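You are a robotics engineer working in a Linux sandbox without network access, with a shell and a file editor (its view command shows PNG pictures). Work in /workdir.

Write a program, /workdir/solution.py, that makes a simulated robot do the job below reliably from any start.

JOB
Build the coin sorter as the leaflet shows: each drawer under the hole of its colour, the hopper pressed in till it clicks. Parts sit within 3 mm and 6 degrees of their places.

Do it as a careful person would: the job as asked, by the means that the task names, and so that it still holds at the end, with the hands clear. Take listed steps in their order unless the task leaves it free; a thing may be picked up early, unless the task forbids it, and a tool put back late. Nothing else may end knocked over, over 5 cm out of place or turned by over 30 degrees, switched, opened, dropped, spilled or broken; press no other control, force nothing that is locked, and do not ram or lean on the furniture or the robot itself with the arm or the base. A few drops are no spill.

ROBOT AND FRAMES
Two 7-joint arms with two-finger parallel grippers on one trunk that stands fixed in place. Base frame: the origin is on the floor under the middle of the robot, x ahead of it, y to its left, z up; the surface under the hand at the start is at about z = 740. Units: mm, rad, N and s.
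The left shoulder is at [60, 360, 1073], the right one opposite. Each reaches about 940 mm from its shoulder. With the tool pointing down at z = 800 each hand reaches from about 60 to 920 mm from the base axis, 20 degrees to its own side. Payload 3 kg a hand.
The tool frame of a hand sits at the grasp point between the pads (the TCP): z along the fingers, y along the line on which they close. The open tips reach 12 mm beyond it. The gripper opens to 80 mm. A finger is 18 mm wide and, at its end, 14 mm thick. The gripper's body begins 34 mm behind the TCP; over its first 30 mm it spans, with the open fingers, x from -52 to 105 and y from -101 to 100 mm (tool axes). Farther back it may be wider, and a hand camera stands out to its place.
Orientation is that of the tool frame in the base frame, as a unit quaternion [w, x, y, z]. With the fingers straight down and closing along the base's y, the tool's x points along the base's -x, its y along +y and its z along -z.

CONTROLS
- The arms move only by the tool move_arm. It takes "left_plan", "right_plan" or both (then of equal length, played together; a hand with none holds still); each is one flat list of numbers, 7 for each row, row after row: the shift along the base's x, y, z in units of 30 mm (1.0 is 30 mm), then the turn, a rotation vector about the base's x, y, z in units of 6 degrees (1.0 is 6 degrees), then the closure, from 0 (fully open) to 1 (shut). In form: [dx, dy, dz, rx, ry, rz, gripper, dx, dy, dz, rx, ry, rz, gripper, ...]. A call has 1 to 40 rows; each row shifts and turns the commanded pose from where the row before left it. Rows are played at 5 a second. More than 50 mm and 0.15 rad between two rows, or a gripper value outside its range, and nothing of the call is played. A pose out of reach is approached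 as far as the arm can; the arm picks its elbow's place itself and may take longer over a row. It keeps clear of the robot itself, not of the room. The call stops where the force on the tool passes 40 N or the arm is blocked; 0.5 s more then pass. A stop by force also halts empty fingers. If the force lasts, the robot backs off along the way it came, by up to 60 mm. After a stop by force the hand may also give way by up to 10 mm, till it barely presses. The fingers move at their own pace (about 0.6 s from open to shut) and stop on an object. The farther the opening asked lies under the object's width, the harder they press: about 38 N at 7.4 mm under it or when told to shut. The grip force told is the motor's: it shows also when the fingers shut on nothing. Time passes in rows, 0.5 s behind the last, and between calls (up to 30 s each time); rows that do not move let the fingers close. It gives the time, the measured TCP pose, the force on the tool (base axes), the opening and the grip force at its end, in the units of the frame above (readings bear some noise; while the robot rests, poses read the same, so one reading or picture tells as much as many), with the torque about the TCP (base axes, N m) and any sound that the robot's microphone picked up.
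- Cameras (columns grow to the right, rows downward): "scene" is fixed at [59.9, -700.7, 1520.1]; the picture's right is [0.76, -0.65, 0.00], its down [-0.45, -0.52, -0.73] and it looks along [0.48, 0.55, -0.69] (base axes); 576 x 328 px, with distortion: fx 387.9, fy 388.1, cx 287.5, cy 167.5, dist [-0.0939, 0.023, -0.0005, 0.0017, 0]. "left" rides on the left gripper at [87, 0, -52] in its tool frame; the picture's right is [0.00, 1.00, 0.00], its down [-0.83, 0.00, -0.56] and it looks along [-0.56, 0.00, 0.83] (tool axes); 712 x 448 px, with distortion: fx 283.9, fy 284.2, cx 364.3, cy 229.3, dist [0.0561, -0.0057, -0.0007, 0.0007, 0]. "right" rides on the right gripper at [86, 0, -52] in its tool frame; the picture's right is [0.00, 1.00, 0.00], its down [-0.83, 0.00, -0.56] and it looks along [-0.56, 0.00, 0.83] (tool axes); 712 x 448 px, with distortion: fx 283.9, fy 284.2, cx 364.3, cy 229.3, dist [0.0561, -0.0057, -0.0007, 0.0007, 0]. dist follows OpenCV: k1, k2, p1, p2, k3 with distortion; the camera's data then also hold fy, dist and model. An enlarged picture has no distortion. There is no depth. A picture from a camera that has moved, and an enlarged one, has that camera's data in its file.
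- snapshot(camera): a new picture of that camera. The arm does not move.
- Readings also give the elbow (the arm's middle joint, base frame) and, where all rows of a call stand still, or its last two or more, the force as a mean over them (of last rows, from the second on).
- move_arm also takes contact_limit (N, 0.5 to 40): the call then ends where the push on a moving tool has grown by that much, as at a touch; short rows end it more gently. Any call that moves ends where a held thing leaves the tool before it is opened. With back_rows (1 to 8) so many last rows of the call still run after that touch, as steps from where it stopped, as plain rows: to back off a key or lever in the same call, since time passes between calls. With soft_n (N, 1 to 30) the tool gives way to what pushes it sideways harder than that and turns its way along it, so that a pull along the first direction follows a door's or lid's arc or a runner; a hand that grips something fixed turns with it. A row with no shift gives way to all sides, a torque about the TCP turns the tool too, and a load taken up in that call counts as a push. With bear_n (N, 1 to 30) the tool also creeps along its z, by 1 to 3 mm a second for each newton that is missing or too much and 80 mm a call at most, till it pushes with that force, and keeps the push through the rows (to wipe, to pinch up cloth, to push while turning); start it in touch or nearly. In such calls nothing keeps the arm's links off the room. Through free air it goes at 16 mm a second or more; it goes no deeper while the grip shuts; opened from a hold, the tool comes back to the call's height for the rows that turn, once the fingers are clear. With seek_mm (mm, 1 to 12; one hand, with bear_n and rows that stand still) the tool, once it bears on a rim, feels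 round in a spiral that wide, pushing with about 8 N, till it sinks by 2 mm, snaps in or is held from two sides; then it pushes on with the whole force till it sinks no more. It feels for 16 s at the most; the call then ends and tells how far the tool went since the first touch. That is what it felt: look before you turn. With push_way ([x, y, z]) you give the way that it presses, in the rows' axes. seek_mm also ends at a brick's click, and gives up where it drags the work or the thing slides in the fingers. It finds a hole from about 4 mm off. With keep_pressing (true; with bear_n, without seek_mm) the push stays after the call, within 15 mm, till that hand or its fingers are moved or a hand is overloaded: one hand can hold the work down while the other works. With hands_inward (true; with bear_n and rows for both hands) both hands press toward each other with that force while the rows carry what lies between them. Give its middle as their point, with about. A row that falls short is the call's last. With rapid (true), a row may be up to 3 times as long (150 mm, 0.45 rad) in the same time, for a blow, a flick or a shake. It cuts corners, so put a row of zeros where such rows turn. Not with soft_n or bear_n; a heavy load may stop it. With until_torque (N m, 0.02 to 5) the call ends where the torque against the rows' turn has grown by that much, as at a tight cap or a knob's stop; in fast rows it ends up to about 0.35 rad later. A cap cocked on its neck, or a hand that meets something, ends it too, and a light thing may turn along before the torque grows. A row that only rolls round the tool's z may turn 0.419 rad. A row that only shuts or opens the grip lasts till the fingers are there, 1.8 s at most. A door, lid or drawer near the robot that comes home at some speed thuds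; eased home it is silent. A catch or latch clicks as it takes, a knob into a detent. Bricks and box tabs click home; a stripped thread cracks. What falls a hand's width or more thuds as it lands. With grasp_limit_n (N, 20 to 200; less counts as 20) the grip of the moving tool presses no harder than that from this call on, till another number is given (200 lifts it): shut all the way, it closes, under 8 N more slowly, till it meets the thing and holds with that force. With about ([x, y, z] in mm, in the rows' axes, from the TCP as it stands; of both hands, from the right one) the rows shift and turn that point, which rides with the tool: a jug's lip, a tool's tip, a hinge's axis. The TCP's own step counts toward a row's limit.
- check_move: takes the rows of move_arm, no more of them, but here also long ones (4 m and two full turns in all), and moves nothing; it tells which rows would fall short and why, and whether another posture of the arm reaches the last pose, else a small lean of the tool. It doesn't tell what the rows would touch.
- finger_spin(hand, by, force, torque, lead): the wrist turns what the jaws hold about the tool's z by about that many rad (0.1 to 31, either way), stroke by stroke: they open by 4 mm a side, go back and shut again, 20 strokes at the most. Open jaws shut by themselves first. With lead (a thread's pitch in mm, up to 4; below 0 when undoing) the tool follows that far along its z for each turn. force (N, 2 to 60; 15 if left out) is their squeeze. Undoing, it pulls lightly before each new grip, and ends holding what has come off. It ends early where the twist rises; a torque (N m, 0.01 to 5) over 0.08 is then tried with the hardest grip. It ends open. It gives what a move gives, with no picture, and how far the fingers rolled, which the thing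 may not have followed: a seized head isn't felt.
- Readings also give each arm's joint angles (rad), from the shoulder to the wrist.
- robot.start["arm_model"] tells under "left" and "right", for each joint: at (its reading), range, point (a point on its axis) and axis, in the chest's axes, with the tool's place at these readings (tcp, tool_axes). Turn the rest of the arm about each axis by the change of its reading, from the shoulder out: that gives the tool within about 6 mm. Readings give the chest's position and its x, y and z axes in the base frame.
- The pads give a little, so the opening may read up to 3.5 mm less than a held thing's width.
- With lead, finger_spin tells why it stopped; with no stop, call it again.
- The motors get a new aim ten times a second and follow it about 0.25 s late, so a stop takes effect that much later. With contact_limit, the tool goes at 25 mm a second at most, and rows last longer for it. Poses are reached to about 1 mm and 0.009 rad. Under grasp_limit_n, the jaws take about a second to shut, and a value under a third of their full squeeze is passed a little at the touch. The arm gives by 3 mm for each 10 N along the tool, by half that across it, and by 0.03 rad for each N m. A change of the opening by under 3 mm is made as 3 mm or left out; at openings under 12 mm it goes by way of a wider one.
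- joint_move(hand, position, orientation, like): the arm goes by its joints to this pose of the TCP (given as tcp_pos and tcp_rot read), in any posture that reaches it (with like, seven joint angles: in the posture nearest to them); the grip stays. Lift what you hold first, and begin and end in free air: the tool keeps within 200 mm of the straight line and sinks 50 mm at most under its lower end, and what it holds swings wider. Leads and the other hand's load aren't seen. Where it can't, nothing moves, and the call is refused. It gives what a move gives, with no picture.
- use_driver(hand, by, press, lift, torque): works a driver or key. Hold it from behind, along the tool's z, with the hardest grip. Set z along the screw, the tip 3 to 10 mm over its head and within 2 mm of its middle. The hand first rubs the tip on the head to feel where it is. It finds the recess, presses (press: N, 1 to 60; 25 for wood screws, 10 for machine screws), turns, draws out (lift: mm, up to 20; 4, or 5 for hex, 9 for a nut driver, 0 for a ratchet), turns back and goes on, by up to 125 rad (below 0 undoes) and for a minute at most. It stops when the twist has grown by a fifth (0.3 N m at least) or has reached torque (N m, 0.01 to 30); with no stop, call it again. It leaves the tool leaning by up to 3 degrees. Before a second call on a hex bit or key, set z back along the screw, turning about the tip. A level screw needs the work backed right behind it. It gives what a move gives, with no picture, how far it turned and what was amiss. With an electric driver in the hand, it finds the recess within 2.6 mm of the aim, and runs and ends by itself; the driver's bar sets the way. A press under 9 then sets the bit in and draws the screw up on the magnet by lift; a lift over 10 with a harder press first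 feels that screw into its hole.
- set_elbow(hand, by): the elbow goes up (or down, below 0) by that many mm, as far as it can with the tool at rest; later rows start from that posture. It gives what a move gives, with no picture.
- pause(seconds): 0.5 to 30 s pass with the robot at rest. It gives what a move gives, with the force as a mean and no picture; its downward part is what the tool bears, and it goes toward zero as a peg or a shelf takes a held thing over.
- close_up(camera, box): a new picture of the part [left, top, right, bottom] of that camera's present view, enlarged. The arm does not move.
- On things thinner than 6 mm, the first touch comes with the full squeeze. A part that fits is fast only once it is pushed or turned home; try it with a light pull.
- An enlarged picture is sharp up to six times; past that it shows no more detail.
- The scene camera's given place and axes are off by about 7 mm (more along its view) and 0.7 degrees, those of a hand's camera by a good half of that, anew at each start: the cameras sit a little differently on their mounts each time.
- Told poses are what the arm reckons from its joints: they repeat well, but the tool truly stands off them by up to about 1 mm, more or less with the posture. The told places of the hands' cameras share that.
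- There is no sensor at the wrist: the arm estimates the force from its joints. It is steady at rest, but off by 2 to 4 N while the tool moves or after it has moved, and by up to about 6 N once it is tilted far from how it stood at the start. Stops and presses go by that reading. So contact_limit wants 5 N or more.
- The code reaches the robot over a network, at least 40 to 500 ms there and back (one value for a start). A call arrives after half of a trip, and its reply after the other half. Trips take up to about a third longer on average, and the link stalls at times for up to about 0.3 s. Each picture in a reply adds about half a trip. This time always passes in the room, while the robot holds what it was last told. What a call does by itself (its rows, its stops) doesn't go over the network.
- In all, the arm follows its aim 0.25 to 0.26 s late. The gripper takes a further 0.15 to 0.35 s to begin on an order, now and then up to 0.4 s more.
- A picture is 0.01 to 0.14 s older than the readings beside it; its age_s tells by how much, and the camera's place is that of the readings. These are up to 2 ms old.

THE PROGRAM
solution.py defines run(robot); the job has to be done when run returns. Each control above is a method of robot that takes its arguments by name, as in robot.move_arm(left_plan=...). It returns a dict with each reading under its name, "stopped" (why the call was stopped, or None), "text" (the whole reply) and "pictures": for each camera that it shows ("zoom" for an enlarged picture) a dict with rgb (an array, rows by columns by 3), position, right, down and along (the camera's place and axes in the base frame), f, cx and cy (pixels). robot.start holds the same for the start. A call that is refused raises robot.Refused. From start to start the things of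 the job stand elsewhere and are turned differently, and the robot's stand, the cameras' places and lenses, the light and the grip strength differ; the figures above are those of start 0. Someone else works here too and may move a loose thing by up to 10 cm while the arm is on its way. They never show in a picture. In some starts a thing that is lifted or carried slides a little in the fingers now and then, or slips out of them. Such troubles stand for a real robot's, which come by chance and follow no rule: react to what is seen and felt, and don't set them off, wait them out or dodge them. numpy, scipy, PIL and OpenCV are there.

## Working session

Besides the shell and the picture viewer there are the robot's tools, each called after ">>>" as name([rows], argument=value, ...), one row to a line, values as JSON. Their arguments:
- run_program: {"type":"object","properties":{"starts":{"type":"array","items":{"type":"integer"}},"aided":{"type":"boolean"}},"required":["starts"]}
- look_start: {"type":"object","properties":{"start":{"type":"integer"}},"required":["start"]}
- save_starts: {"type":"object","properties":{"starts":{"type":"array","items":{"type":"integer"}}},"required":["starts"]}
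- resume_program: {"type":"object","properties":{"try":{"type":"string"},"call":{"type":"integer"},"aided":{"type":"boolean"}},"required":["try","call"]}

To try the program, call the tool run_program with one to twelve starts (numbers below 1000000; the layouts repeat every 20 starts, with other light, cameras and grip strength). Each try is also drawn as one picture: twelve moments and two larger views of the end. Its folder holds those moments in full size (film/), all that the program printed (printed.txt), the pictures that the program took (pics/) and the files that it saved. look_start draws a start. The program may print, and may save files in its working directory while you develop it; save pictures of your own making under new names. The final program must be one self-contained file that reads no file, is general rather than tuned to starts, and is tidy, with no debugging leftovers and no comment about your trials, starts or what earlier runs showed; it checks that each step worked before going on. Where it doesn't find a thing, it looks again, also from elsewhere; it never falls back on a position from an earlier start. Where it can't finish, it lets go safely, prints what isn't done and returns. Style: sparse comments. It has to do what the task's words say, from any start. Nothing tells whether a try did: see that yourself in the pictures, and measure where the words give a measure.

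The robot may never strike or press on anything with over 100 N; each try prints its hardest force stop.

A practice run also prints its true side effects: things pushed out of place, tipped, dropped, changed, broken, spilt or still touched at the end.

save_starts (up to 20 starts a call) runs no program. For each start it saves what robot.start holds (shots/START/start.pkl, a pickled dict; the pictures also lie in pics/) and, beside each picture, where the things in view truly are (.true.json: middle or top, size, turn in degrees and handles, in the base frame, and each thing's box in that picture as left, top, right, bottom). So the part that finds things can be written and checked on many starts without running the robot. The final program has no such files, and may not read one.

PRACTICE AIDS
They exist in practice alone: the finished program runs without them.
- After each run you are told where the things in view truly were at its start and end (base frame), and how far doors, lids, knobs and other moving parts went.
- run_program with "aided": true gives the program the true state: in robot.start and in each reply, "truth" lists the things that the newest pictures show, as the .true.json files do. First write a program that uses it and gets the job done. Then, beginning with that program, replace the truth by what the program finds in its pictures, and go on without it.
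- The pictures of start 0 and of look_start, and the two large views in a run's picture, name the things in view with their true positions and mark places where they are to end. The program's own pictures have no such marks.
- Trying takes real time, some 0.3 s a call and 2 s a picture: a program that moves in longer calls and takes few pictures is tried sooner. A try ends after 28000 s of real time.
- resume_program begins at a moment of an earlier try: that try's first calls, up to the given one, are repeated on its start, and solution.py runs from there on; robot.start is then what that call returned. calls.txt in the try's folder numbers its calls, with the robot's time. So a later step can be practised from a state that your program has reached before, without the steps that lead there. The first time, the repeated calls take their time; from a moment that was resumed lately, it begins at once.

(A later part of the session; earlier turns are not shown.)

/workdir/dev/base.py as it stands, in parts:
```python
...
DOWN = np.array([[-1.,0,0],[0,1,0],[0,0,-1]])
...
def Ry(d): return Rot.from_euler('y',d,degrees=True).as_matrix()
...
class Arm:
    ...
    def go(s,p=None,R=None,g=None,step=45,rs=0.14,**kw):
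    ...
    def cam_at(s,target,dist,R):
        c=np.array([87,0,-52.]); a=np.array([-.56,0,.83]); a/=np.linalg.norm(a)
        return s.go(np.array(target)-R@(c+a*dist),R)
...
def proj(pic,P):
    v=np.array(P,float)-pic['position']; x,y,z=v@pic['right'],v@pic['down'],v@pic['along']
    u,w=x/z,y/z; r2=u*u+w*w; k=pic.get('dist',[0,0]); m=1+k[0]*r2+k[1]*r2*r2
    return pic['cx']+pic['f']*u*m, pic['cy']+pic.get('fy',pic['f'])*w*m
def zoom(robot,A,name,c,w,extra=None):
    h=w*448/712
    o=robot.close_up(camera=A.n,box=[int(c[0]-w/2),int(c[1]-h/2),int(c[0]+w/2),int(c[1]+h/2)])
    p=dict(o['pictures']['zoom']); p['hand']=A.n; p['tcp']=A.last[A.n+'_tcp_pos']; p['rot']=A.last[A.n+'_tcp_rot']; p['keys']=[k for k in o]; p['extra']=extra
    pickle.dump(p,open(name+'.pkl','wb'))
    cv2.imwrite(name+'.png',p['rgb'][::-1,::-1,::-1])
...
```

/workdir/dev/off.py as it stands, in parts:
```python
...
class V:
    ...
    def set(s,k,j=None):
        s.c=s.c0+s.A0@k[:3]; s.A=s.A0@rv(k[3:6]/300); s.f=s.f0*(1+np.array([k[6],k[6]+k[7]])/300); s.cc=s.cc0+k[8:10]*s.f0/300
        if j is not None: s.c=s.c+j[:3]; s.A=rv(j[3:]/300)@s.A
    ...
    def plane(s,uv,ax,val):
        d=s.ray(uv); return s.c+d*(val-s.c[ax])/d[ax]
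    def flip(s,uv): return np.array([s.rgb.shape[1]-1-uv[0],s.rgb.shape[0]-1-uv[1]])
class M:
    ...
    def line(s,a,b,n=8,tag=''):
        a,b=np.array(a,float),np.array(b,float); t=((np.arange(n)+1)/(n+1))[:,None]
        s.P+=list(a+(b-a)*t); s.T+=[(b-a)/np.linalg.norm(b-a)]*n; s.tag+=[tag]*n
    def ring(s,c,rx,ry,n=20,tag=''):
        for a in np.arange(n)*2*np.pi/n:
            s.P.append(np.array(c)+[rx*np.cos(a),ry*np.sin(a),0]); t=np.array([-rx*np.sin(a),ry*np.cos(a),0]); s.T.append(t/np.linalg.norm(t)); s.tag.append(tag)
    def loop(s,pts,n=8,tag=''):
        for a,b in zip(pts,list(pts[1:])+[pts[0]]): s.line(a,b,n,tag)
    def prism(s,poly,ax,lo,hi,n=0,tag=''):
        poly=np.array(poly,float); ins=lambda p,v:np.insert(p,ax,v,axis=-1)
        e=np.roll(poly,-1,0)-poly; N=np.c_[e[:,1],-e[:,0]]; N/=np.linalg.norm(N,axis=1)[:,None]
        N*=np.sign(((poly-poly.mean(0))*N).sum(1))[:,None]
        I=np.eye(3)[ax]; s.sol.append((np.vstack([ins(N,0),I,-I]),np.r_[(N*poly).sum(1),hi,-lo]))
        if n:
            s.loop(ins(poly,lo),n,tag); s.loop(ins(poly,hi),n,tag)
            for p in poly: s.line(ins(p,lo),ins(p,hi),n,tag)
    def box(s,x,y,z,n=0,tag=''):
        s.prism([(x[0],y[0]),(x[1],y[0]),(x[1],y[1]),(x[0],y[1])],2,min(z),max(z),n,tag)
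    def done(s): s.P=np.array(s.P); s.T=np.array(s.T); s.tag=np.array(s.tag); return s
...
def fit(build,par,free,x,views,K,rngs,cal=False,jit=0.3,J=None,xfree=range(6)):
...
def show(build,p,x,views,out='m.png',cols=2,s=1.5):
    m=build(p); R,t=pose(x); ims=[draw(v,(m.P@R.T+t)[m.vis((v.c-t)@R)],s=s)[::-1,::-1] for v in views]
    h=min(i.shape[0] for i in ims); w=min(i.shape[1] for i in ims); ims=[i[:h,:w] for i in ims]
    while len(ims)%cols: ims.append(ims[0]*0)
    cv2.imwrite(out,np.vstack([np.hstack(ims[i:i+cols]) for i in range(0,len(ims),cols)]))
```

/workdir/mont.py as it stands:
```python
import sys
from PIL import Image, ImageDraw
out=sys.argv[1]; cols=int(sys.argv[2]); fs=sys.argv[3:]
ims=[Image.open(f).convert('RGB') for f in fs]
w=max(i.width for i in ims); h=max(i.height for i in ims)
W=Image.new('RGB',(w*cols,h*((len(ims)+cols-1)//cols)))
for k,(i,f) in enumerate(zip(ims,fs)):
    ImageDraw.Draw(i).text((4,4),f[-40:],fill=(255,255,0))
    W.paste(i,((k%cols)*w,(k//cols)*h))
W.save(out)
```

View /workdir/m.png

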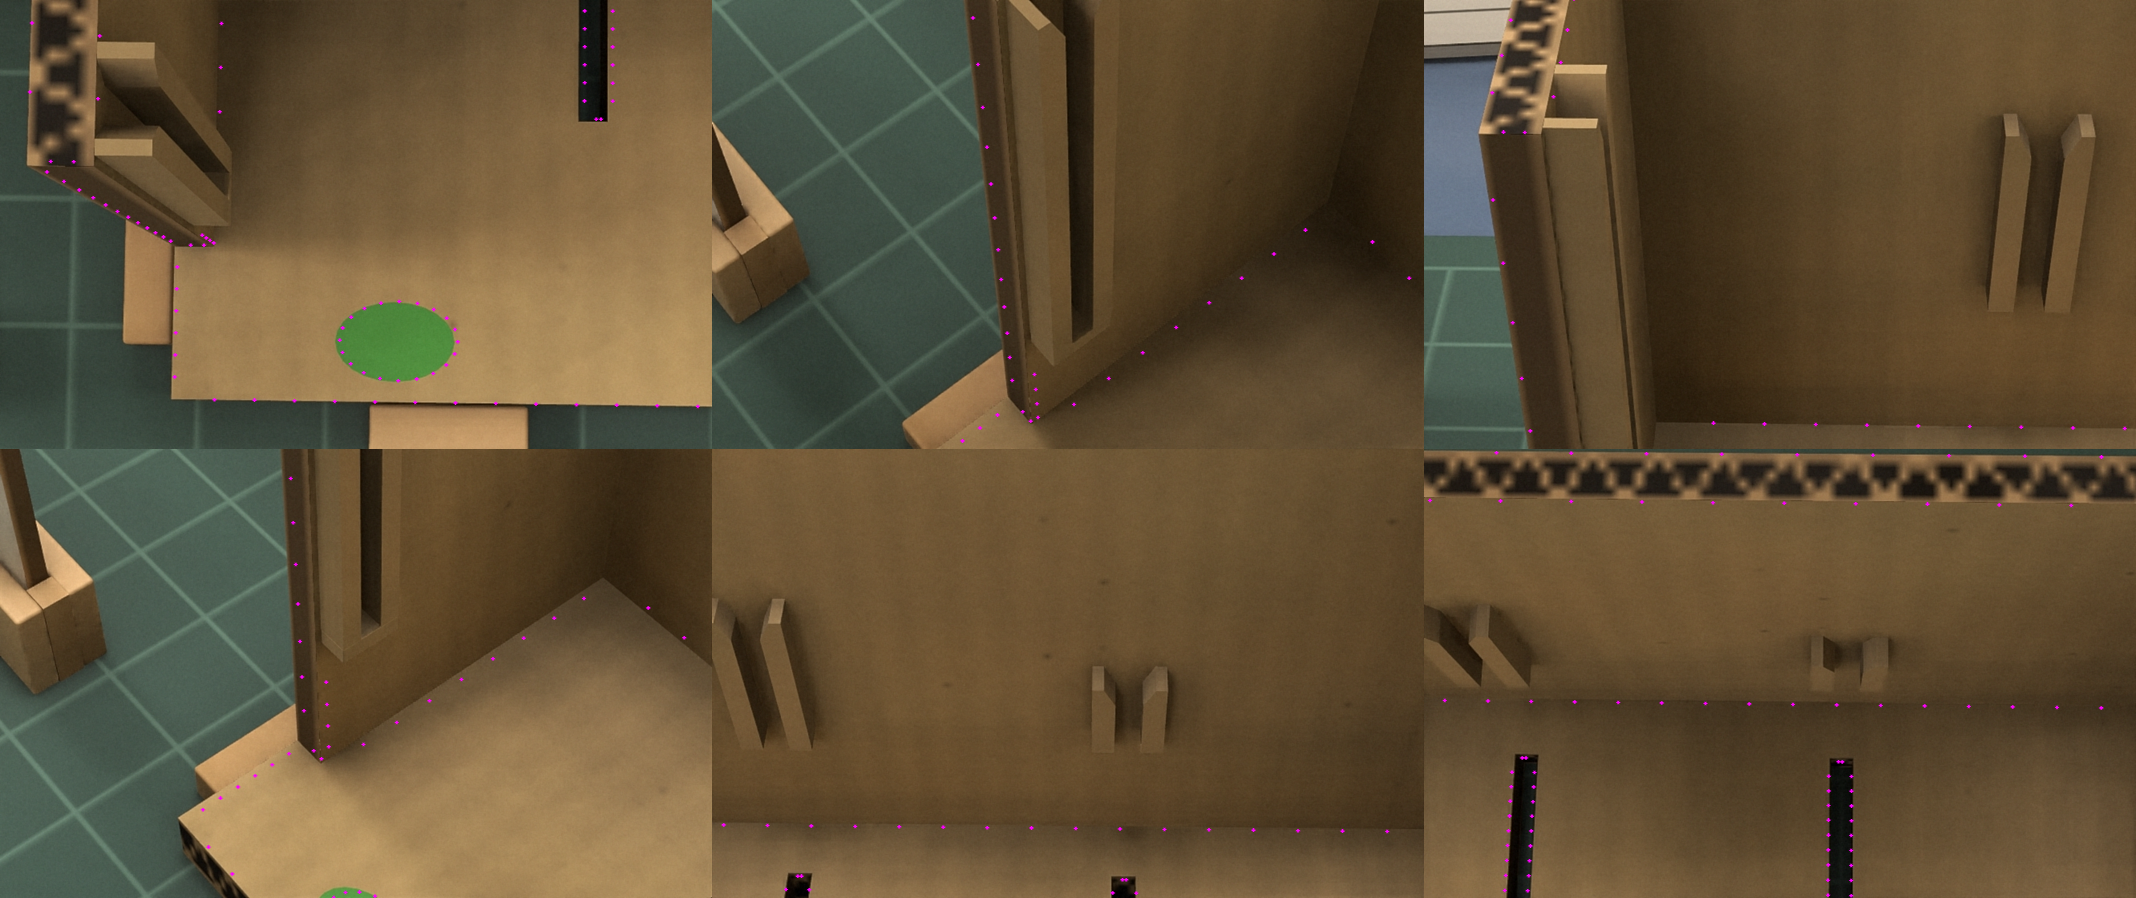

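```bash
cd /workdir; cat > cal3.py <<'E'
from cal2 import *
p,x,K=pickle.load(open('K2.pkl','rb'))
s=93/p['hw']
for k in p: p[k]=800+(p[k]-800)*s if k in('zf','top') else p[k]*s
p['xf']=-45; p['xb']=45
for k in p:
    if k in('xs','xi','dx','s0','s1'): p[k]+=0.63
x[0]-=0.63
for h in K: K[h][2]-=4.3
free=[k for k in par if k not in('xf','hw')]
p,x,K,J=fit(case,p,free,x,vs,K,[6,4,3,2,2],cal=True,jit=0.1,xfree=[0,1,5])
[print(h,k.round(2)) for h,k in K.items()]
p,x,K,J=fit(case,p,free+['hw'],x,vs,K,[4,3,2,2],cal=True,jit=0.1,xfree=[0,1,5])
[print(h,k.round(2)) for h,k in K.items()]
pickle.dump((p,x,K),open('K3.pkl','wb'))
print(np.array([j[:3] for j in J.values()]).round(2).T)
E
python3 cal3.py
```

```text
n 5582 med 0.305 inl 0.88
{'xb': (44.81, 0.05), 'xs': (-21.97, 0.04), 'xi': (38.71, 0.04), 'yi': (86.82, 0.03), 'zf': (758.22, 0.07), 'top': (865.68, 0.09), 'dx': (-35.94, 0.03), 'dy': (59.19, 0.03), 'da': (5.87, 0.02), 'db': (8.8, 0.03), 's0': (-2.36, 0.06), 's1': (27.81, 0.06), 'sy': (29.56, 0.02), 'sw': (2.14, 0.01)}
pose [647.07 -48.31   0.     0.     0.    -0.05]
left [ 1.67 -5.39  2.9  -3.88 -1.8  -1.46  2.69 -0.12 -1.05  1.27]
right [-0.57 -0.54 -3.33 -0.97  4.    1.86  2.64  0.11 -0.07  0.76]
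n 5578 med 0.203 inl 0.94
{'xb': (43.8, 0.06), 'xs': (-22.23, 0.04), 'xi': (37.85, 0.05), 'yi': (85.78, 0.05), 'zf': (758.86, 0.08), 'top': (865.08, 0.09), 'dx': (-36.02, 0.03), 'dy': (58.68, 0.04), 'da': (5.83, 0.02), 'db': (8.71, 0.03), 's0': (-2.75, 0.06), 's1': (27.13, 0.07), 'sy': (29.31, 0.02), 'sw': (2.09, 0.02), 'hw': (91.66, 0.05)}
pose [647.3  -48.27   0.     0.     0.    -0.11]
left [ 0.37 -4.37  8.77 -1.55 -0.38 -1.08 -1.13  0.45 -0.66 -0.41]
right [-0.56 -0.7   2.88  0.06  5.18  1.98 -0.68  0.13  0.99 -0.36]
[[-0.01  0.04 -0.17 -0.01 -0.13 -0.01 -0.21 -0.19 -0.04  0.01  0.05  0.03 -0.08  0.07  0.04  0.04 -0.03  0.1   0.23  0.09  0.15  0.02  0.1   0.    0.01 -0.    0.01
  -0.   -0.08]
 [ 0.12  0.07 -0.13 -0.03  0.2   0.   -0.12 -0.08  0.09  0.05  0.11  0.12  0.14 -0.   -0.03  0.17  0.02 -0.15 -0.18  0.04 -0.09 -0.16 -0.18 -0.09 -0.   -0.03  0.
   0.    0.13]
 [-0.04  0.01 -0.09  0.05 -0.12 -0.03 -0.01  0.02 -0.02  0.   -0.01  0.01 -0.02  0.04 -0.01  0.08  0.02  0.    0.    0.    0.12  0.03 -0.01 -0.01  0.   -0.01  0.
  -0.   -0.02]]
```

```bash
cd /workdir; cat dev/base.py > solution.py; cat >> solution.py <<'E'
def run(robot):
    R=Arm(robot,'right'); L=Arm(robot,'left')
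    L.go([300,450,1150])
    C=np.array([647,-49,800.])
    def shots(A,name):
        i=0
        for off,d in (((0,0,0),300),((0,130,0),300),((0,-130,0),300),((-100,0,0),300),((60,0,0),300),((0,0,0),220),((0,0,0),420)):
            A.cam_at(C+off,d,Ry(25)@DOWN); A.last=robot.pause(seconds=0.5)
            o=robot.snapshot(camera=A.n); pic=o['pictures'][A.n]
            p=dict(pic); p['hand']=A.n; pickle.dump(p,open(f'wide_{name}{i}.pkl','wb'))
            zoom(robot,A,f'tr_{name}{i}',proj(pic,C),min(290*300/d,400)); i+=1
    shots(R,'r')
    R.go([400,-100,1150]); R.go([400,-450,1150],DOWN)
    shots(L,'l')
E
```

```text
(no output)
```

>>> run_program(starts=[2], aided=true)

```text
start 2: the program crashed; ended at 69 s after 55 calls; force stops 0; side effects: none; picture: runs/006_start2/film.png
truly, at the start (base frame, mm): tall divider middle [693.0, 116.0, 792.0], turned -90.0 degrees; short divider middle [608.0, 116.0, 784.0], turned -90.0 degrees; coin ramp middle [567.0, 277.0, 754.0], turned -61.0 degrees; front pane middle [713.0, -311.0, 786.0], turned -90.0 degrees; yellow coin drawer middle [484.0, 31.0, 761.0], turned -90.0 degrees; red coin drawer middle [485.0, -49.0, 761.0], turned -90.0 degrees; green coin drawer middle [444.0, -176.0, 761.0], turned 58.0 degrees; sorter lid middle [604.0, -311.0, 782.0], turned -90.0 degrees; coin hopper middle [464.0, -275.0, 762.0], turned -5.0 degrees; sorter case middle [647.0, -49.0, 806.0], turned -90.0 degrees; sorter kit board middle [588.0, -49.0, 753.0], turned -90.0 degrees
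truly, at the end (base frame, mm): tall divider middle [693.0, 116.0, 792.0], turned -90.0 degrees; short divider middle [608.0, 116.0, 784.0], turned -90.0 degrees; coin ramp middle [567.0, 277.0, 754.0], turned -61.0 degrees; front pane middle [713.0, -311.0, 786.0], turned -90.0 degrees; yellow coin drawer middle [484.0, 31.0, 761.0], turned -90.0 degrees; red coin drawer middle [485.0, -49.0, 761.0], turned -90.0 degrees; green coin drawer middle [444.0, -176.0, 761.0], turned 58.0 degrees; sorter lid middle [604.0, -311.0, 782.0], turned -90.0 degrees; coin hopper middle [464.0, -275.0, 762.0], turned -5.0 degrees; sorter case middle [647.0, -49.0, 806.0], turned -90.0 degrees; sorter kit board middle [588.0, -49.0, 753.0], turned -90.0 degrees; sorter leaflet middle [923.0, -83.0, 873.0], turned -84.0 degrees
Traceback (most recent call last):
  File "solution.py", line 57, in run
    shots(L,'l')
    ~~~~~^^^^^^^
  File "solution.py", line 54, in shots
    zoom(robot,A,f'tr_{name}{i}',proj(pic,C),min(290*300/d,400)); i+=1
    ~~~~^^^^^^^^^^^^^^^^^^^^^^^^^^^^^^^^^^^^^^^^^^^^^^^^^^^^^^^^
  File "solution.py", line 36, in zoom
    o=robot.close_up(camera=A.n,box=[int(c[0]-w/2),int(c[1]-h/2),int(c[0]+w/2),int(c[1]+h/2)])
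Refused: -13 is not a number from 0 to 712
```

```bash
cd /workdir; cat > cal4.py <<'E'
from cal2 import *
p,x,K=pickle.load(open('K3.pkl','rb'))
tr=[V(f) for f in sorted(glob.glob('runs/006_start2/tr_*.pkl'))]
print([(v.name,round(v.f0),v.rgb.shape) for v in tr])
free=[k for k in par if k not in('xf',)]
p,x,K,J=fit(case,p,free,x,vs+tr,K,[8,6,4,3,2,2],cal=True,jit=0.2,xfree=[0,1,5])
[print(h,k.round(2)) for h,k in K.items()]
pickle.dump((p,x,K),open('K4.pkl','wb'))
for n,j in J.items(): print(n,j[:3].round(2),end='; ')
E
python3 cal4.py
```

```text
[('tr_l0', 705, (449, 712, 3)), ('tr_l1', 702, (449, 712, 3)), ('tr_l2', 701, (449, 712, 3)), ('tr_l3', 712, (449, 712, 3)), ('tr_l4', 710, (449, 712, 3)), ('tr_r0', 705, (449, 712, 3)), ('tr_r1', 703, (449, 712, 3)), ('tr_r2', 702, (449, 712, 3)), ('tr_r3', 710, (449, 712, 3)), ('tr_r4', 711, (449, 712, 3)), ('tr_r5', 520, (449, 712, 3)), ('tr_r6', 986, (449, 712, 3))]
n 8942 med 0.154 inl 0.95
{'hw': (92.68, 0.04), 'xb': (44.77, 0.05), 'xs': (-21.99, 0.03), 'xi': (38.76, 0.04), 'yi': (86.75, 0.04), 'zf': (758.22, 0.1), 'top': (865.85, 0.11), 'dx': (-35.95, 0.02), 'dy': (59.31, 0.03), 'da': (5.89, 0.02), 'db': (8.81, 0.02), 's0': (-2.28, 0.05), 's1': (27.94, 0.05), 'sy': (29.63, 0.02), 'sw': (2.13, 0.01)}
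pose [647.09 -48.42   0.     0.     0.    -0.02]
left [ 0.53 -4.37  4.73 -1.7   0.24 -1.37 -0.01 -0.14 -0.04 -0.13]
right [-0.27 -0.27 -1.33  0.15  3.72  1.65  0.36  0.03 -0.1  -0.24]
case_l0 [-0.    0.38 -0.13]; case_l1 [0.06 0.27 0.06]; case_l2 [-0.33 -0.07  0.01]; case_l3 [-0.09  0.04  0.09]; case_l4 [-0.4   0.39 -0.17]; case_l5 [-0.33  0.12 -0.13]; case_l6 [-0.74  0.11 -0.09]; case_l7 [-0.73  0.34  0.04]; case_l8 [-0.35  0.21 -0.07]; case_l9 [0.07 0.39 0.14]; case_r0 [ 0.1  -0.02 -0.01]; case_r1 [ 0.07 -0.04 -0.06]; case_r10 [0.08 0.   0.  ]; case_r2 [ 0.11 -0.18  0.01]; case_r3 [ 0.05 -0.3  -0.12]; case_r4 [ 0.02 -0.11  0.03]; case_r5 [-0.02 -0.34  0.06]; case_r6 [ 0.22 -0.71 -0.06]; case_r7 [ 0.48 -0.73 -0.07]; case_r8 [ 0.14 -0.31 -0.04]; case_r9 [ 0.31 -0.3   0.18]; casez_r0 [ 0.1  -0.13  0.09]; casez_r1 [ 0.26 -0.35  0.03]; groove_r0 [-0.09 -0.07  0.07]; groove_r1 [ 0.23 -0.17 -0.01]; groove_r2 [ 0.14 -0.2   0.1 ]; grooveb_r0 [ 0.2  -0.04  0.07]; guide_r0 [-0.08 -0.02 -0.05]; guide_r1 [-0.15 -0.03 -0.01]; tr_l0 [-0.19  0.34 -0.09]; tr_l1 [-0.08  0.02 -0.05]; tr_l2 [-0.1   0.46 -0.01]; tr_l3 [0.24 0.08 0.06]; tr_l4 [-0.38  0.06 -0.08]; tr_r0 [0.24 0.09 0.02]; tr_r1 [ 0.06 -0.23  0.07]; tr_r2 [0.09 0.49 0.13]; tr_r3 [0.29 0.23 0.06]; tr_r4 [ 0.12  0.22 -0.05]; tr_r5 [0.18 0.32 0.1 ]; tr_r6 [ 0.16 -0.22 -0.11]; 
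```

```bash
cd /workdir; cat > parts.py <<'E'
import sys; sys.path.insert(0,'dev')
from off import *
np.set_printoptions(suppress=True,linewidth=170)
_,_,K=pickle.load(open('K4.pkl','rb'))
def load(pat):
    vs=[V(f) for f in sorted(glob.glob('runs/005_start2/'+pat+'.pkl'))]
    for v in vs: v.set(K[v.hand])
    return vs
def G(p): return type('o',(),p)
def div(p):
    g=G(p); m=M()
    for x,top,hx in ((g.x1,g.t1,g.h1),(g.x2,g.t2,g.h2)):
        m.box((x-2,x+2),(-g.w,g.w),(750,top-g.nd)); m.box((hx-g.ht,hx+g.ht),(-g.hw,g.hw),(747,g.hz),6)
        for s in(1,-1): m.box((x-2,x+2),(s*g.nw,s*g.w),(750,top-3))
        for a in (-g.t,g.t):
            pts=[(-g.w,g.hz),(-g.w,top),(-g.e,top),(-g.nw,top-g.ch),(-g.nw,top-g.nd),(g.nw,top-g.nd),(g.nw,top-g.ch),(g.e,top),(g.w,top),(g.w,g.hz)]
            for (b,c) in zip(pts,pts[1:]): m.line((x+a,*b),(x+a,*c),12 if abs(b[0]-c[0])+abs(b[1]-c[1])>20 else 2)
    return m.done()
def ramp(p):
    g=G(p); m=M()
    m.box((g.a1,g.b1),(-g.w,g.w),(0,g.fl))
    for s in(1,-1): m.prism([(g.a0,0),(g.b0,0),(g.b2,g.h),(g.a2,g.h)],1,*sorted((s*g.wi,s*g.w)))
    for s in(1,-1):
        for y in(g.w,g.wi):
            m.line((g.a2,s*y,g.h),(g.b2,s*y,g.h),24); m.line((g.a0,s*y,0),(g.a2,s*y,g.h),3); m.line((g.b0,s*y,0),(g.b2,s*y,g.h),3)
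        m.line((g.a0,s*g.w,0),(g.b0,s*g.w,0),24); m.line((g.a1,s*g.wi,g.fl),(g.b1,s*g.wi,g.fl),24)
        for x in(g.a2,g.b2): m.line((x,s*g.w,g.h),(x,s*g.wi,g.h),1)
    for x in(g.a1,g.b1): m.line((x,-g.wi,g.fl),(x,g.wi,g.fl),8)
    for x,r,ro in((g.xg,g.rg,g.og),(g.xy,g.ry,g.oy),(g.xr,g.rr,g.or_)): m.ring((x,0,g.fl),r,r,24); m.ring((x,0,g.fl),ro,ro,24)
    return m.done()
def drawer(p):
    g=G(p); m=M()
    o=[(-g.l,-g.w),(g.l-g.c,-g.w),(g.l,-g.w+g.c2),(g.l,g.w-g.c2),(g.l-g.c,g.w),(-g.l,g.w)]
    m.prism(o,2,0,g.h-0.3); m.loop([(*q,g.h) for q in o],8); m.loop([(*q,0) for q in o],8)
    for q in o: m.line((*q,0),(*q,g.h),6)
    l,w=g.l-g.t,g.w-g.t
    i=[(-l,-w),(l-g.ci,-w),(l,-w+g.ci),(l,w-g.ci),(l-g.ci,w),(-l,w)]; m.loop([(*q,g.h) for q in i],8)
    m.box((-g.hl,-g.l),(-g.hw,g.hw),(g.h0,g.h1),5)
    return m.done()
def lid(p):
    g=G(p); m=M(); m.box((-g.l,g.l),(-g.w,g.w),(g.z0,g.z1),14); m.ring((g.hx,g.hy,g.z1),g.r,g.r,32); m.box((-3,3),(-14,22),(g.z1,813)); return m.done()
def hop(p):
    g=G(p); m=M(); m.ring((0,0,g.z),g.r,g.r,48); m.ring((0,0,g.z),g.ri,g.ri,48); return m.done()
def pane(p):
    g=G(p); m=M(); m.box((-g.ht,g.ht),(-g.hw,g.hw),(747,g.hz),14)
    m.loop([(g.x-g.t,g.y-g.w,g.z),(g.x+g.t,g.y-g.w,g.z),(g.x+g.t,g.y+g.w,g.z),(g.x-g.t,g.y+g.w,g.z)],14); return m.done()
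if __name__=='__main__':
    Z=[]
    def run(name,b,p,x,xf,fixed=(),sel=(0,1,2,3)):
        print('==',name); vs=load(name+'_*'); p,x,_,J=fit(b,p,[k for k in p if k not in fixed],x,vs,K,[8,6,4,3,2,2],jit=0.25,xfree=xf); show(b,p,x,[vs[i] for i in sel],f'/tmp/{name}.png',cols=3,s=1)
    run('div',div,dict(x1=46,x2=-39,h1=46,h2=-39,t1=836,t2=820,w=25.5,nd=9,nw=19.5,e=21.5,ch=3,t=2,ht=6,hw=30,hz=766),[647,116.5,0,0,0,0],[1,5],sel=(0,2,3))
    run('ramp',ramp,dict(a0=-82,a1=-83,a2=-86,b0=86,b1=85,b2=82,w=19,wi=16.5,h=15,fl=3,xg=-44,xy=6,xr=56,rg=10.5,ry=12.5,rr=14,og=15.5,oy=17.5,or_=19),[567,277,747.5,0,0,np.radians(-61)*100],range(6),('a2',),sel=(0,1,2))
    run('drawer',drawer,dict(l=26.5,w=26.5,c=4,c2=3,h=28,t=3,ci=2,hl=44.5,hw=4,h0=2,h1=26),[494,-48.5,747.5,0,0,0],[0,1,2,5],sel=(0,1,2))
    run('lid',lid,dict(l=33.5,w=93,z0=755,z1=760,hx=1.5,hy=60,r=18),[604,-311,0,0,0,0],[0,1,5],sel=(0,1,2))
    run('hop',hop,dict(z=777.5,r=27,ri=24),[464,-275,0,0,0,0],[0,1],sel=(0,1,2))
    run('pane',pane,dict(ht=6,hw=90,hz=761,x=0,y=0,z=824,t=1.5,w=86),[713,-311,0,0,0,0],[0,1,5],sel=(0,1,2))
E
python3 parts.py; python3 mont.py m.png 1 /tmp/{div,ramp,drawer,lid}.png
```

```text
== div
n 742 med 0.198 inl 0.91
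{'x1': (46.68, 0.16), 'x2': (-38.07, 0.11), 'h1': (46.45, 0.15), 'h2': (-38.33, 0.12), 't1': (836.05, 0.16), 't2': (820.15, 0.15), 'w': (25.64, 0.05), 'nd': (8.96, 0.1), 'nw': (19.35, 0.1), 'e': (21.18, 0.32), 'ch': (3.12, 0.56), 't': (1.6, 0.02), 'ht': (7.28, 0.05), 'hw': (30.69, 0.04), 'hz': (766.12, 0.15)}
pose [647.  115.8   0.    0.    0.   -0.1]
== ramp
n 1024 med 0.109 inl 0.96
{'a0': (-85.88, 0.27), 'a1': (-86.09, 0.13), 'b0': (84.22, 1.06), 'b1': (85.03, 0.35), 'b2': (85.05, 0.54), 'w': (18.86, 0.03), 'wi': (16.02, 0.03), 'h': (14.89, 0.17), 'fl': (3.23, 0.17), 'xg': (-43.47, 0.13), 'xy': (7.44, 0.16), 'xr': (55.54, 0.24), 'rg': (10.94, 0.04), 'ry': (12.41, 0.05), 'rr': (16.46, 0.12), 'og': (15.98, 0.05), 'oy': (17.49, 0.06), 'or_': (16.45, 0.12)}
pose [ 567.3   276.61  747.93   -0.2     0.08 -106.35]
== drawer
n 552 med 0.127 inl 0.93
{'l': (26.94, 0.03), 'w': (26.65, 0.03), 'c': (4.97, 0.15), 'c2': (3.01, 0.1), 'h': (27.83, 0.08), 't': (3.11, 0.03), 'ci': (2.11, 0.09), 'hl': (43.65, 0.07), 'hw': (3.83, 0.03), 'h0': (5.67, 0.13), 'h1': (26.3, 0.11)}
pose [492.74 -48.51 748.1    0.     0.     0.01]
== lid
n 427 med 0.17 inl 0.96
{'l': (33.49, 0.05), 'w': (92.76, 0.09), 'z0': (758.07, 0.24), 'z1': (764.08, 0.21), 'hx': (1.48, 0.08), 'hy': (59.79, 0.09), 'r': (17.78, 0.05)}
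pose [ 603.52 -310.41    0.      0.      0.     -0.02]
== hop
n 273 med 0.144 inl 0.99
{'z': (778.07, 0.17), 'r': (26.89, 0.03), 'ri': (23.78, 0.03)}
pose [ 463.82 -274.51    0.      0.      0.      0.  ]
== pane
n 517 med 0.159 inl 0.92
{'ht': (6.78, 0.04), 'hw': (90.76, 0.09), 'hz': (763.96, 0.2), 'x': (-0.06, 0.07), 'y': (-0.13, 0.08), 'z': (824.73, 0.17), 't': (1.52, 0.04), 'w': (85.64, 0.08)}
pose [ 712.82 -310.4     0.      0.      0.     -0.01]
```

View /workdir/m.png

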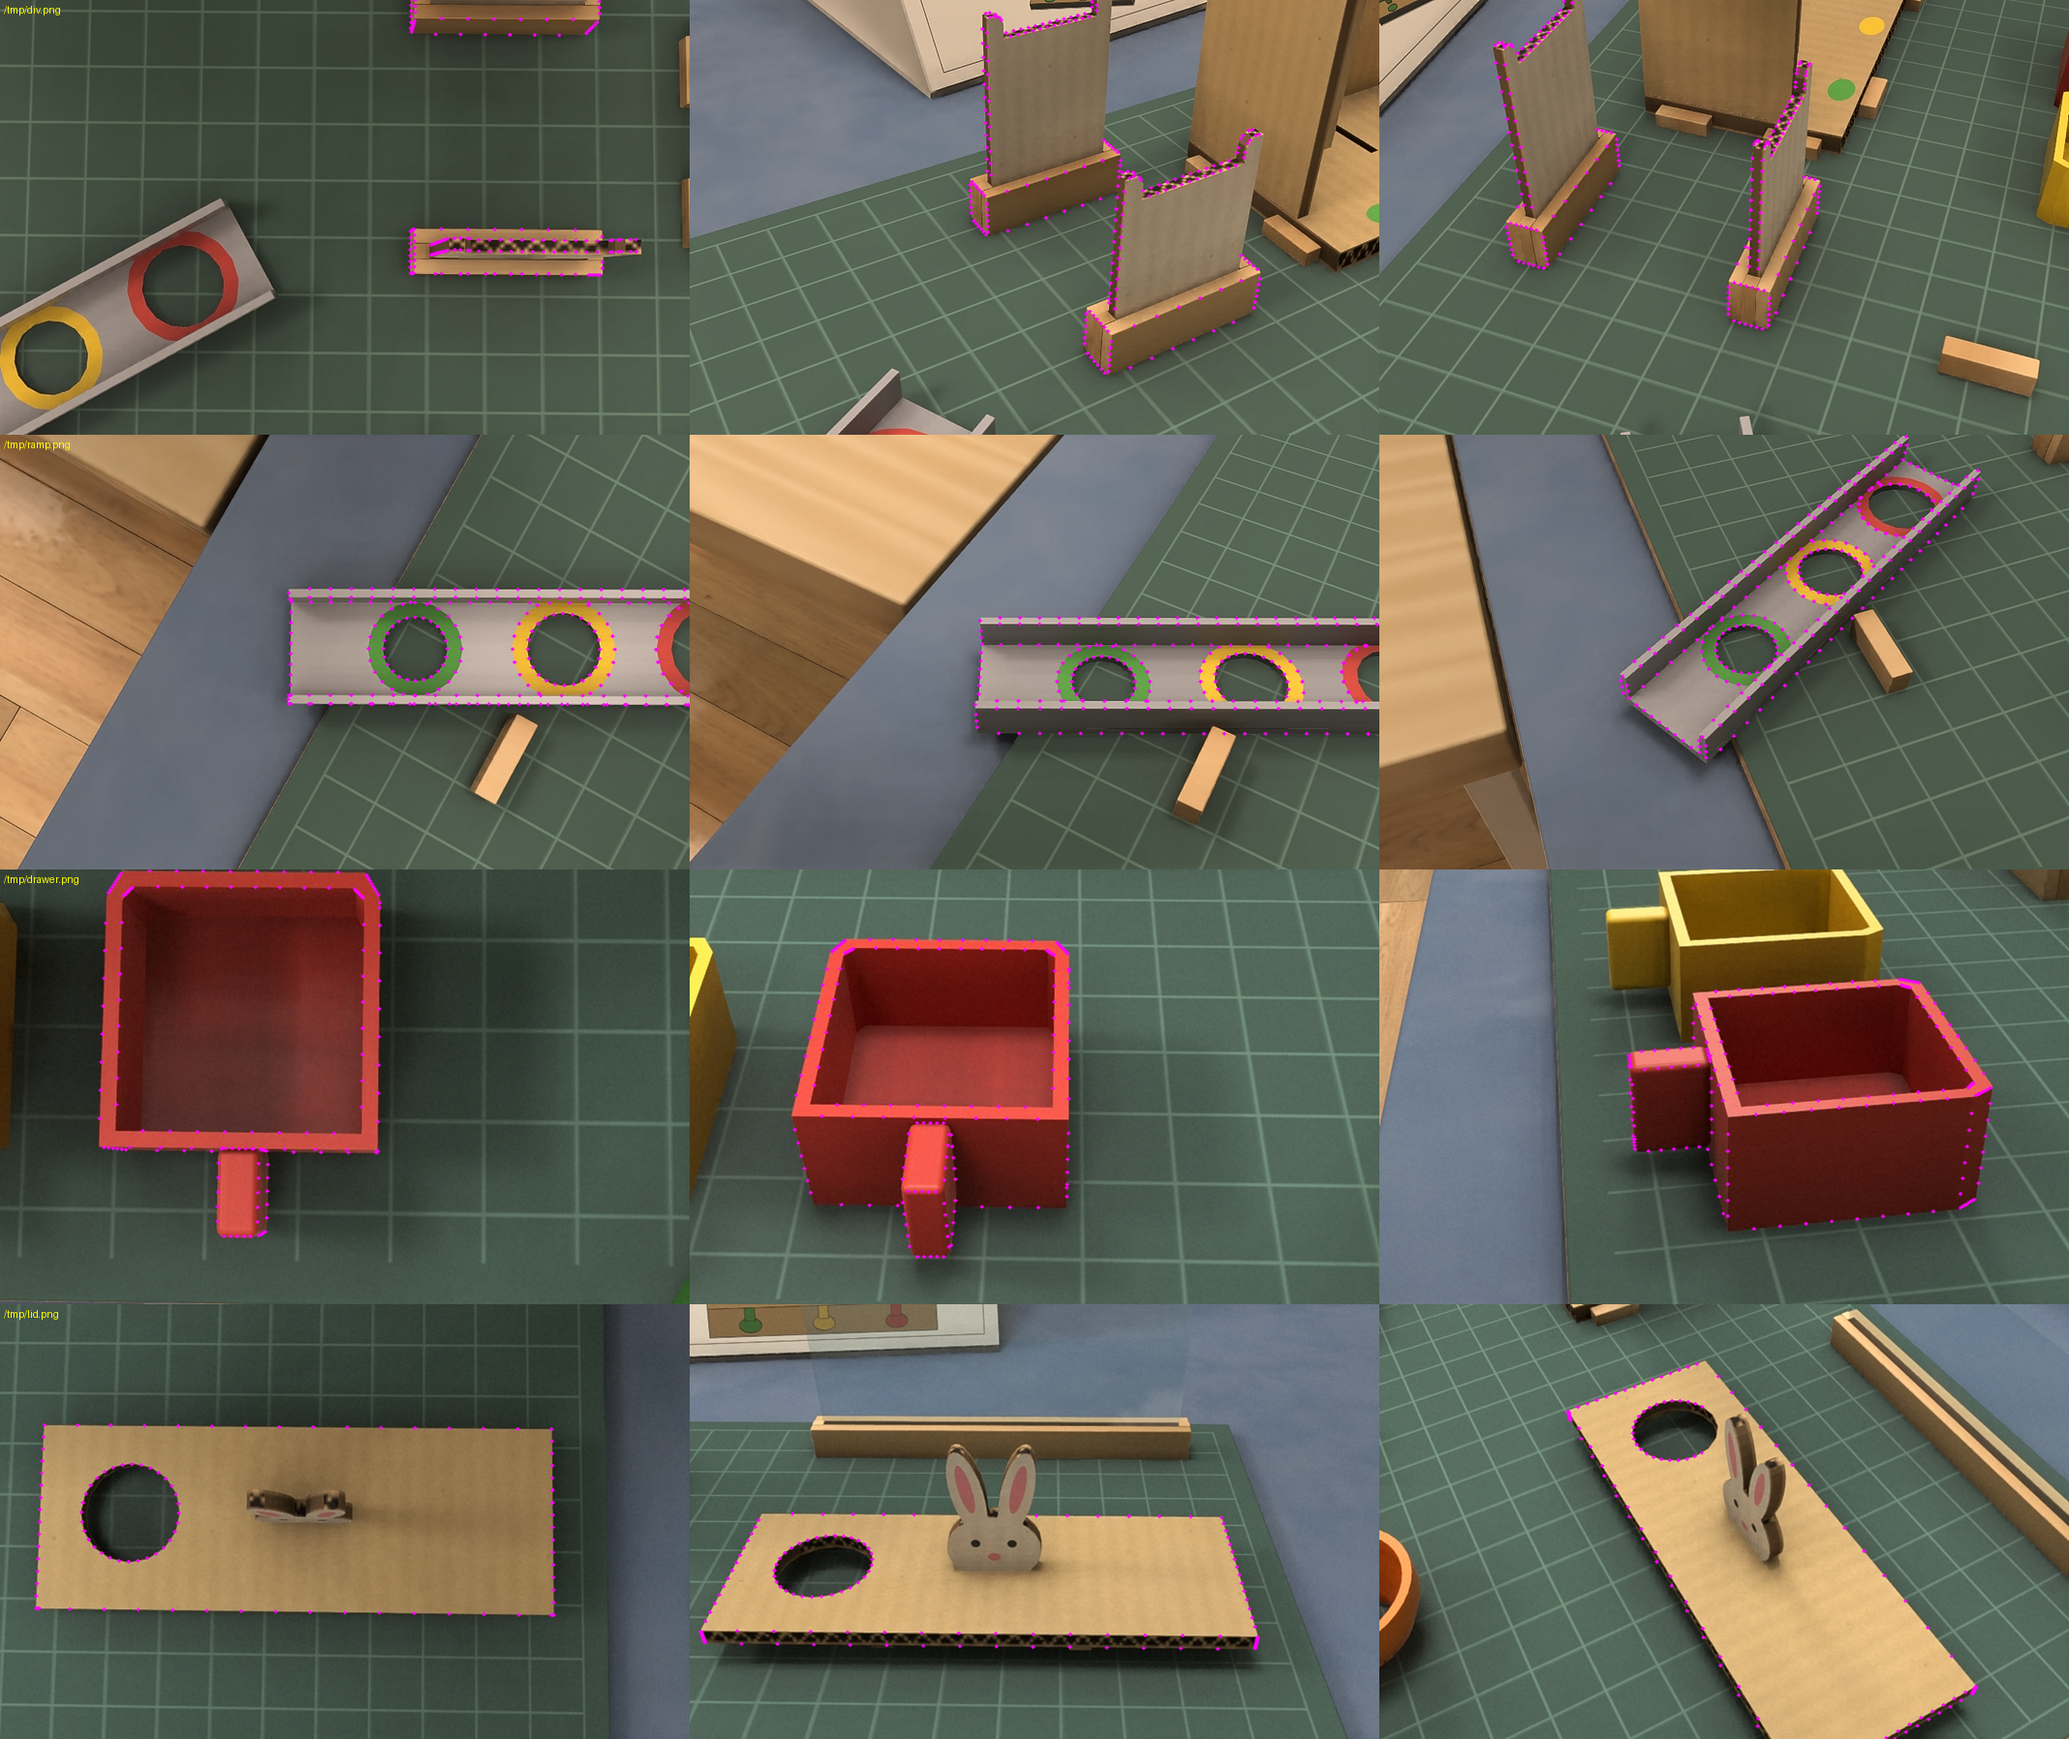

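```bash
cd /workdir; cat > tri.py <<'E'
from parts import *
p,x,K=pickle.load(open('K4.pkl','rb'))
O=np.array([647.09,-48.42,758.22])
W={v.name:v for v in load('g*_r*')+load('lid_*')+load('hop_*')}
def tri(*obs,o=O):
    A=0;b=0
    for n,uv in obs:
        v=W[n]; d=v.ray(v.flip(uv)); M_=np.eye(3)-np.outer(d,d); A=A+M_; b=b+M_@v.c
    return (np.linalg.solve(A,b)-o).round(1)
def pl(n,uv,ax,val,o=O): v=W[n]; return (v.plane(v.flip(uv),ax,val+o[ax])-o).round(1)
print('back rail top back',tri(('groove_r0',(154,42)),('groove_r2',(183,65))))
print('back rail top front',tri(('groove_r0',(154,57)),('groove_r2',(182,73))))
print('front rail top back',tri(('groove_r0',(152,140)),('groove_r2',(174,119))))
print('front rail top front',tri(('groove_r0',(152,155)),('groove_r2',(173,128))))
print('front rail bottom',tri(('groove_r0',(229,225)),('groove_r1',(343,366)),('grooveb_r0',(343,212))))
print('stop f',tri(('groove_r1',(361,343)),('grooveb_r0',(361,187))),'b',tri(('groove_r1',(381,328)),('grooveb_r0',(381,175))))
for uv in((361,343),(381,328),(343,366),(353,36),(338,25),(398,318)): print(uv,pl('groove_r1',uv,1,81))
print('guide tall',tri(('groove_r2',(581,136)),('guide_r1',(3,163))), [pl('groove_r2',uv,0,35) for uv in((580,136),(594,136),(606,160),(564,311),(589,311),(620,312),(646,312),(654,137),(671,137))])
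print('guide short',tri(('guide_r0',(380,231)),('guide_r1',(387,203))),tri(('guide_r0',(455,232)),('guide_r1',(464,204))),[pl('guide_r0',uv,0,35) for uv in((380,231),(392,231),(403,255),(380,302),(402,302),(429,303),(451,303))])
o=np.array([603.52,-310.41,764.08])
print('bunny',[pl('lid_r1',uv,0,-1.5,o) for uv in((267,275),(358,275),(265,250),(362,250),(313,215),(275,147),(353,147),(266,170),(357,170))])
print('bunny top',[pl('lid_r0',uv,2,48,o) for uv in((255,192),(255,205),(362,192),(362,205))])
E
python3 tri.py; python3 mont.py m.png 3 runs/005_start2/lid_r{1,2,3}.png
```

```text
back rail top back [-10.9  81.9 107.2]
back rail top front [-12.2  81.8 107.2]
front rail top back [-19.6  81.8 107.2]
front rail top front [-20.9  81.8 107.2]
front rail bottom [-21.3  82.1  30. ]
stop f [-18.2  82.3  32.8] b [-14.6  82.3  32.7]
(361, 343) [-18.9  81.   36. ]
(381, 328) [-15.5  81.   36.1]
(343, 366) [-22.  81.  33.]
(353, 36) [-19.   81.  106.2]
(338, 25) [-20.8  81.  109.5]
(398, 318) [-12.6  81.   35.3]
guide tall [39.1 34.7 58.8] [array([35. , 36. , 62.5]), array([35. , 34.1, 62.5]), array([35. , 32.1, 58.3]), array([35. , 35.7, 29.3]), array([35. , 32. , 29.4]), array([35. , 27.4, 29.3]), array([35. , 23.6, 29.3]), array([35. , 26. , 62.4]), array([35. , 23.7, 62.4])]
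guide short [ 36.2 -23.5  47.4] [ 36.2 -35.5  47.3] [array([ 35. , -23.3,  49. ]), array([ 35. , -25.2,  49. ]), array([ 35. , -27. ,  42.7]), array([ 35. , -23.4,  29.5]), array([ 35. , -27.1,  29.6]), array([ 35. , -31.7,  29.4]), array([ 35. , -35.4,  29.4])]
bunny [array([-1.5, 13.2,  0.2]), array([ -1.5, -19.1,   0.6]), array([-1.5, 13. , 11.5]), array([ -1.5, -20.6,  11.8]), array([-1.5, -4.2, 26.6]), array([-1.5,  6.8, 52.9]), array([ -1.5, -17.7,  53. ]), array([-1.5, 10.3, 44.3]), array([ -1.5, -19. ,  44.5])]
bunny top [array([ 4.4, 10.1, 48. ]), array([ 0.6, 10. , 48. ]), array([  4.7, -20.9,  48. ]), array([  0.9, -20.9,  48. ])]
```

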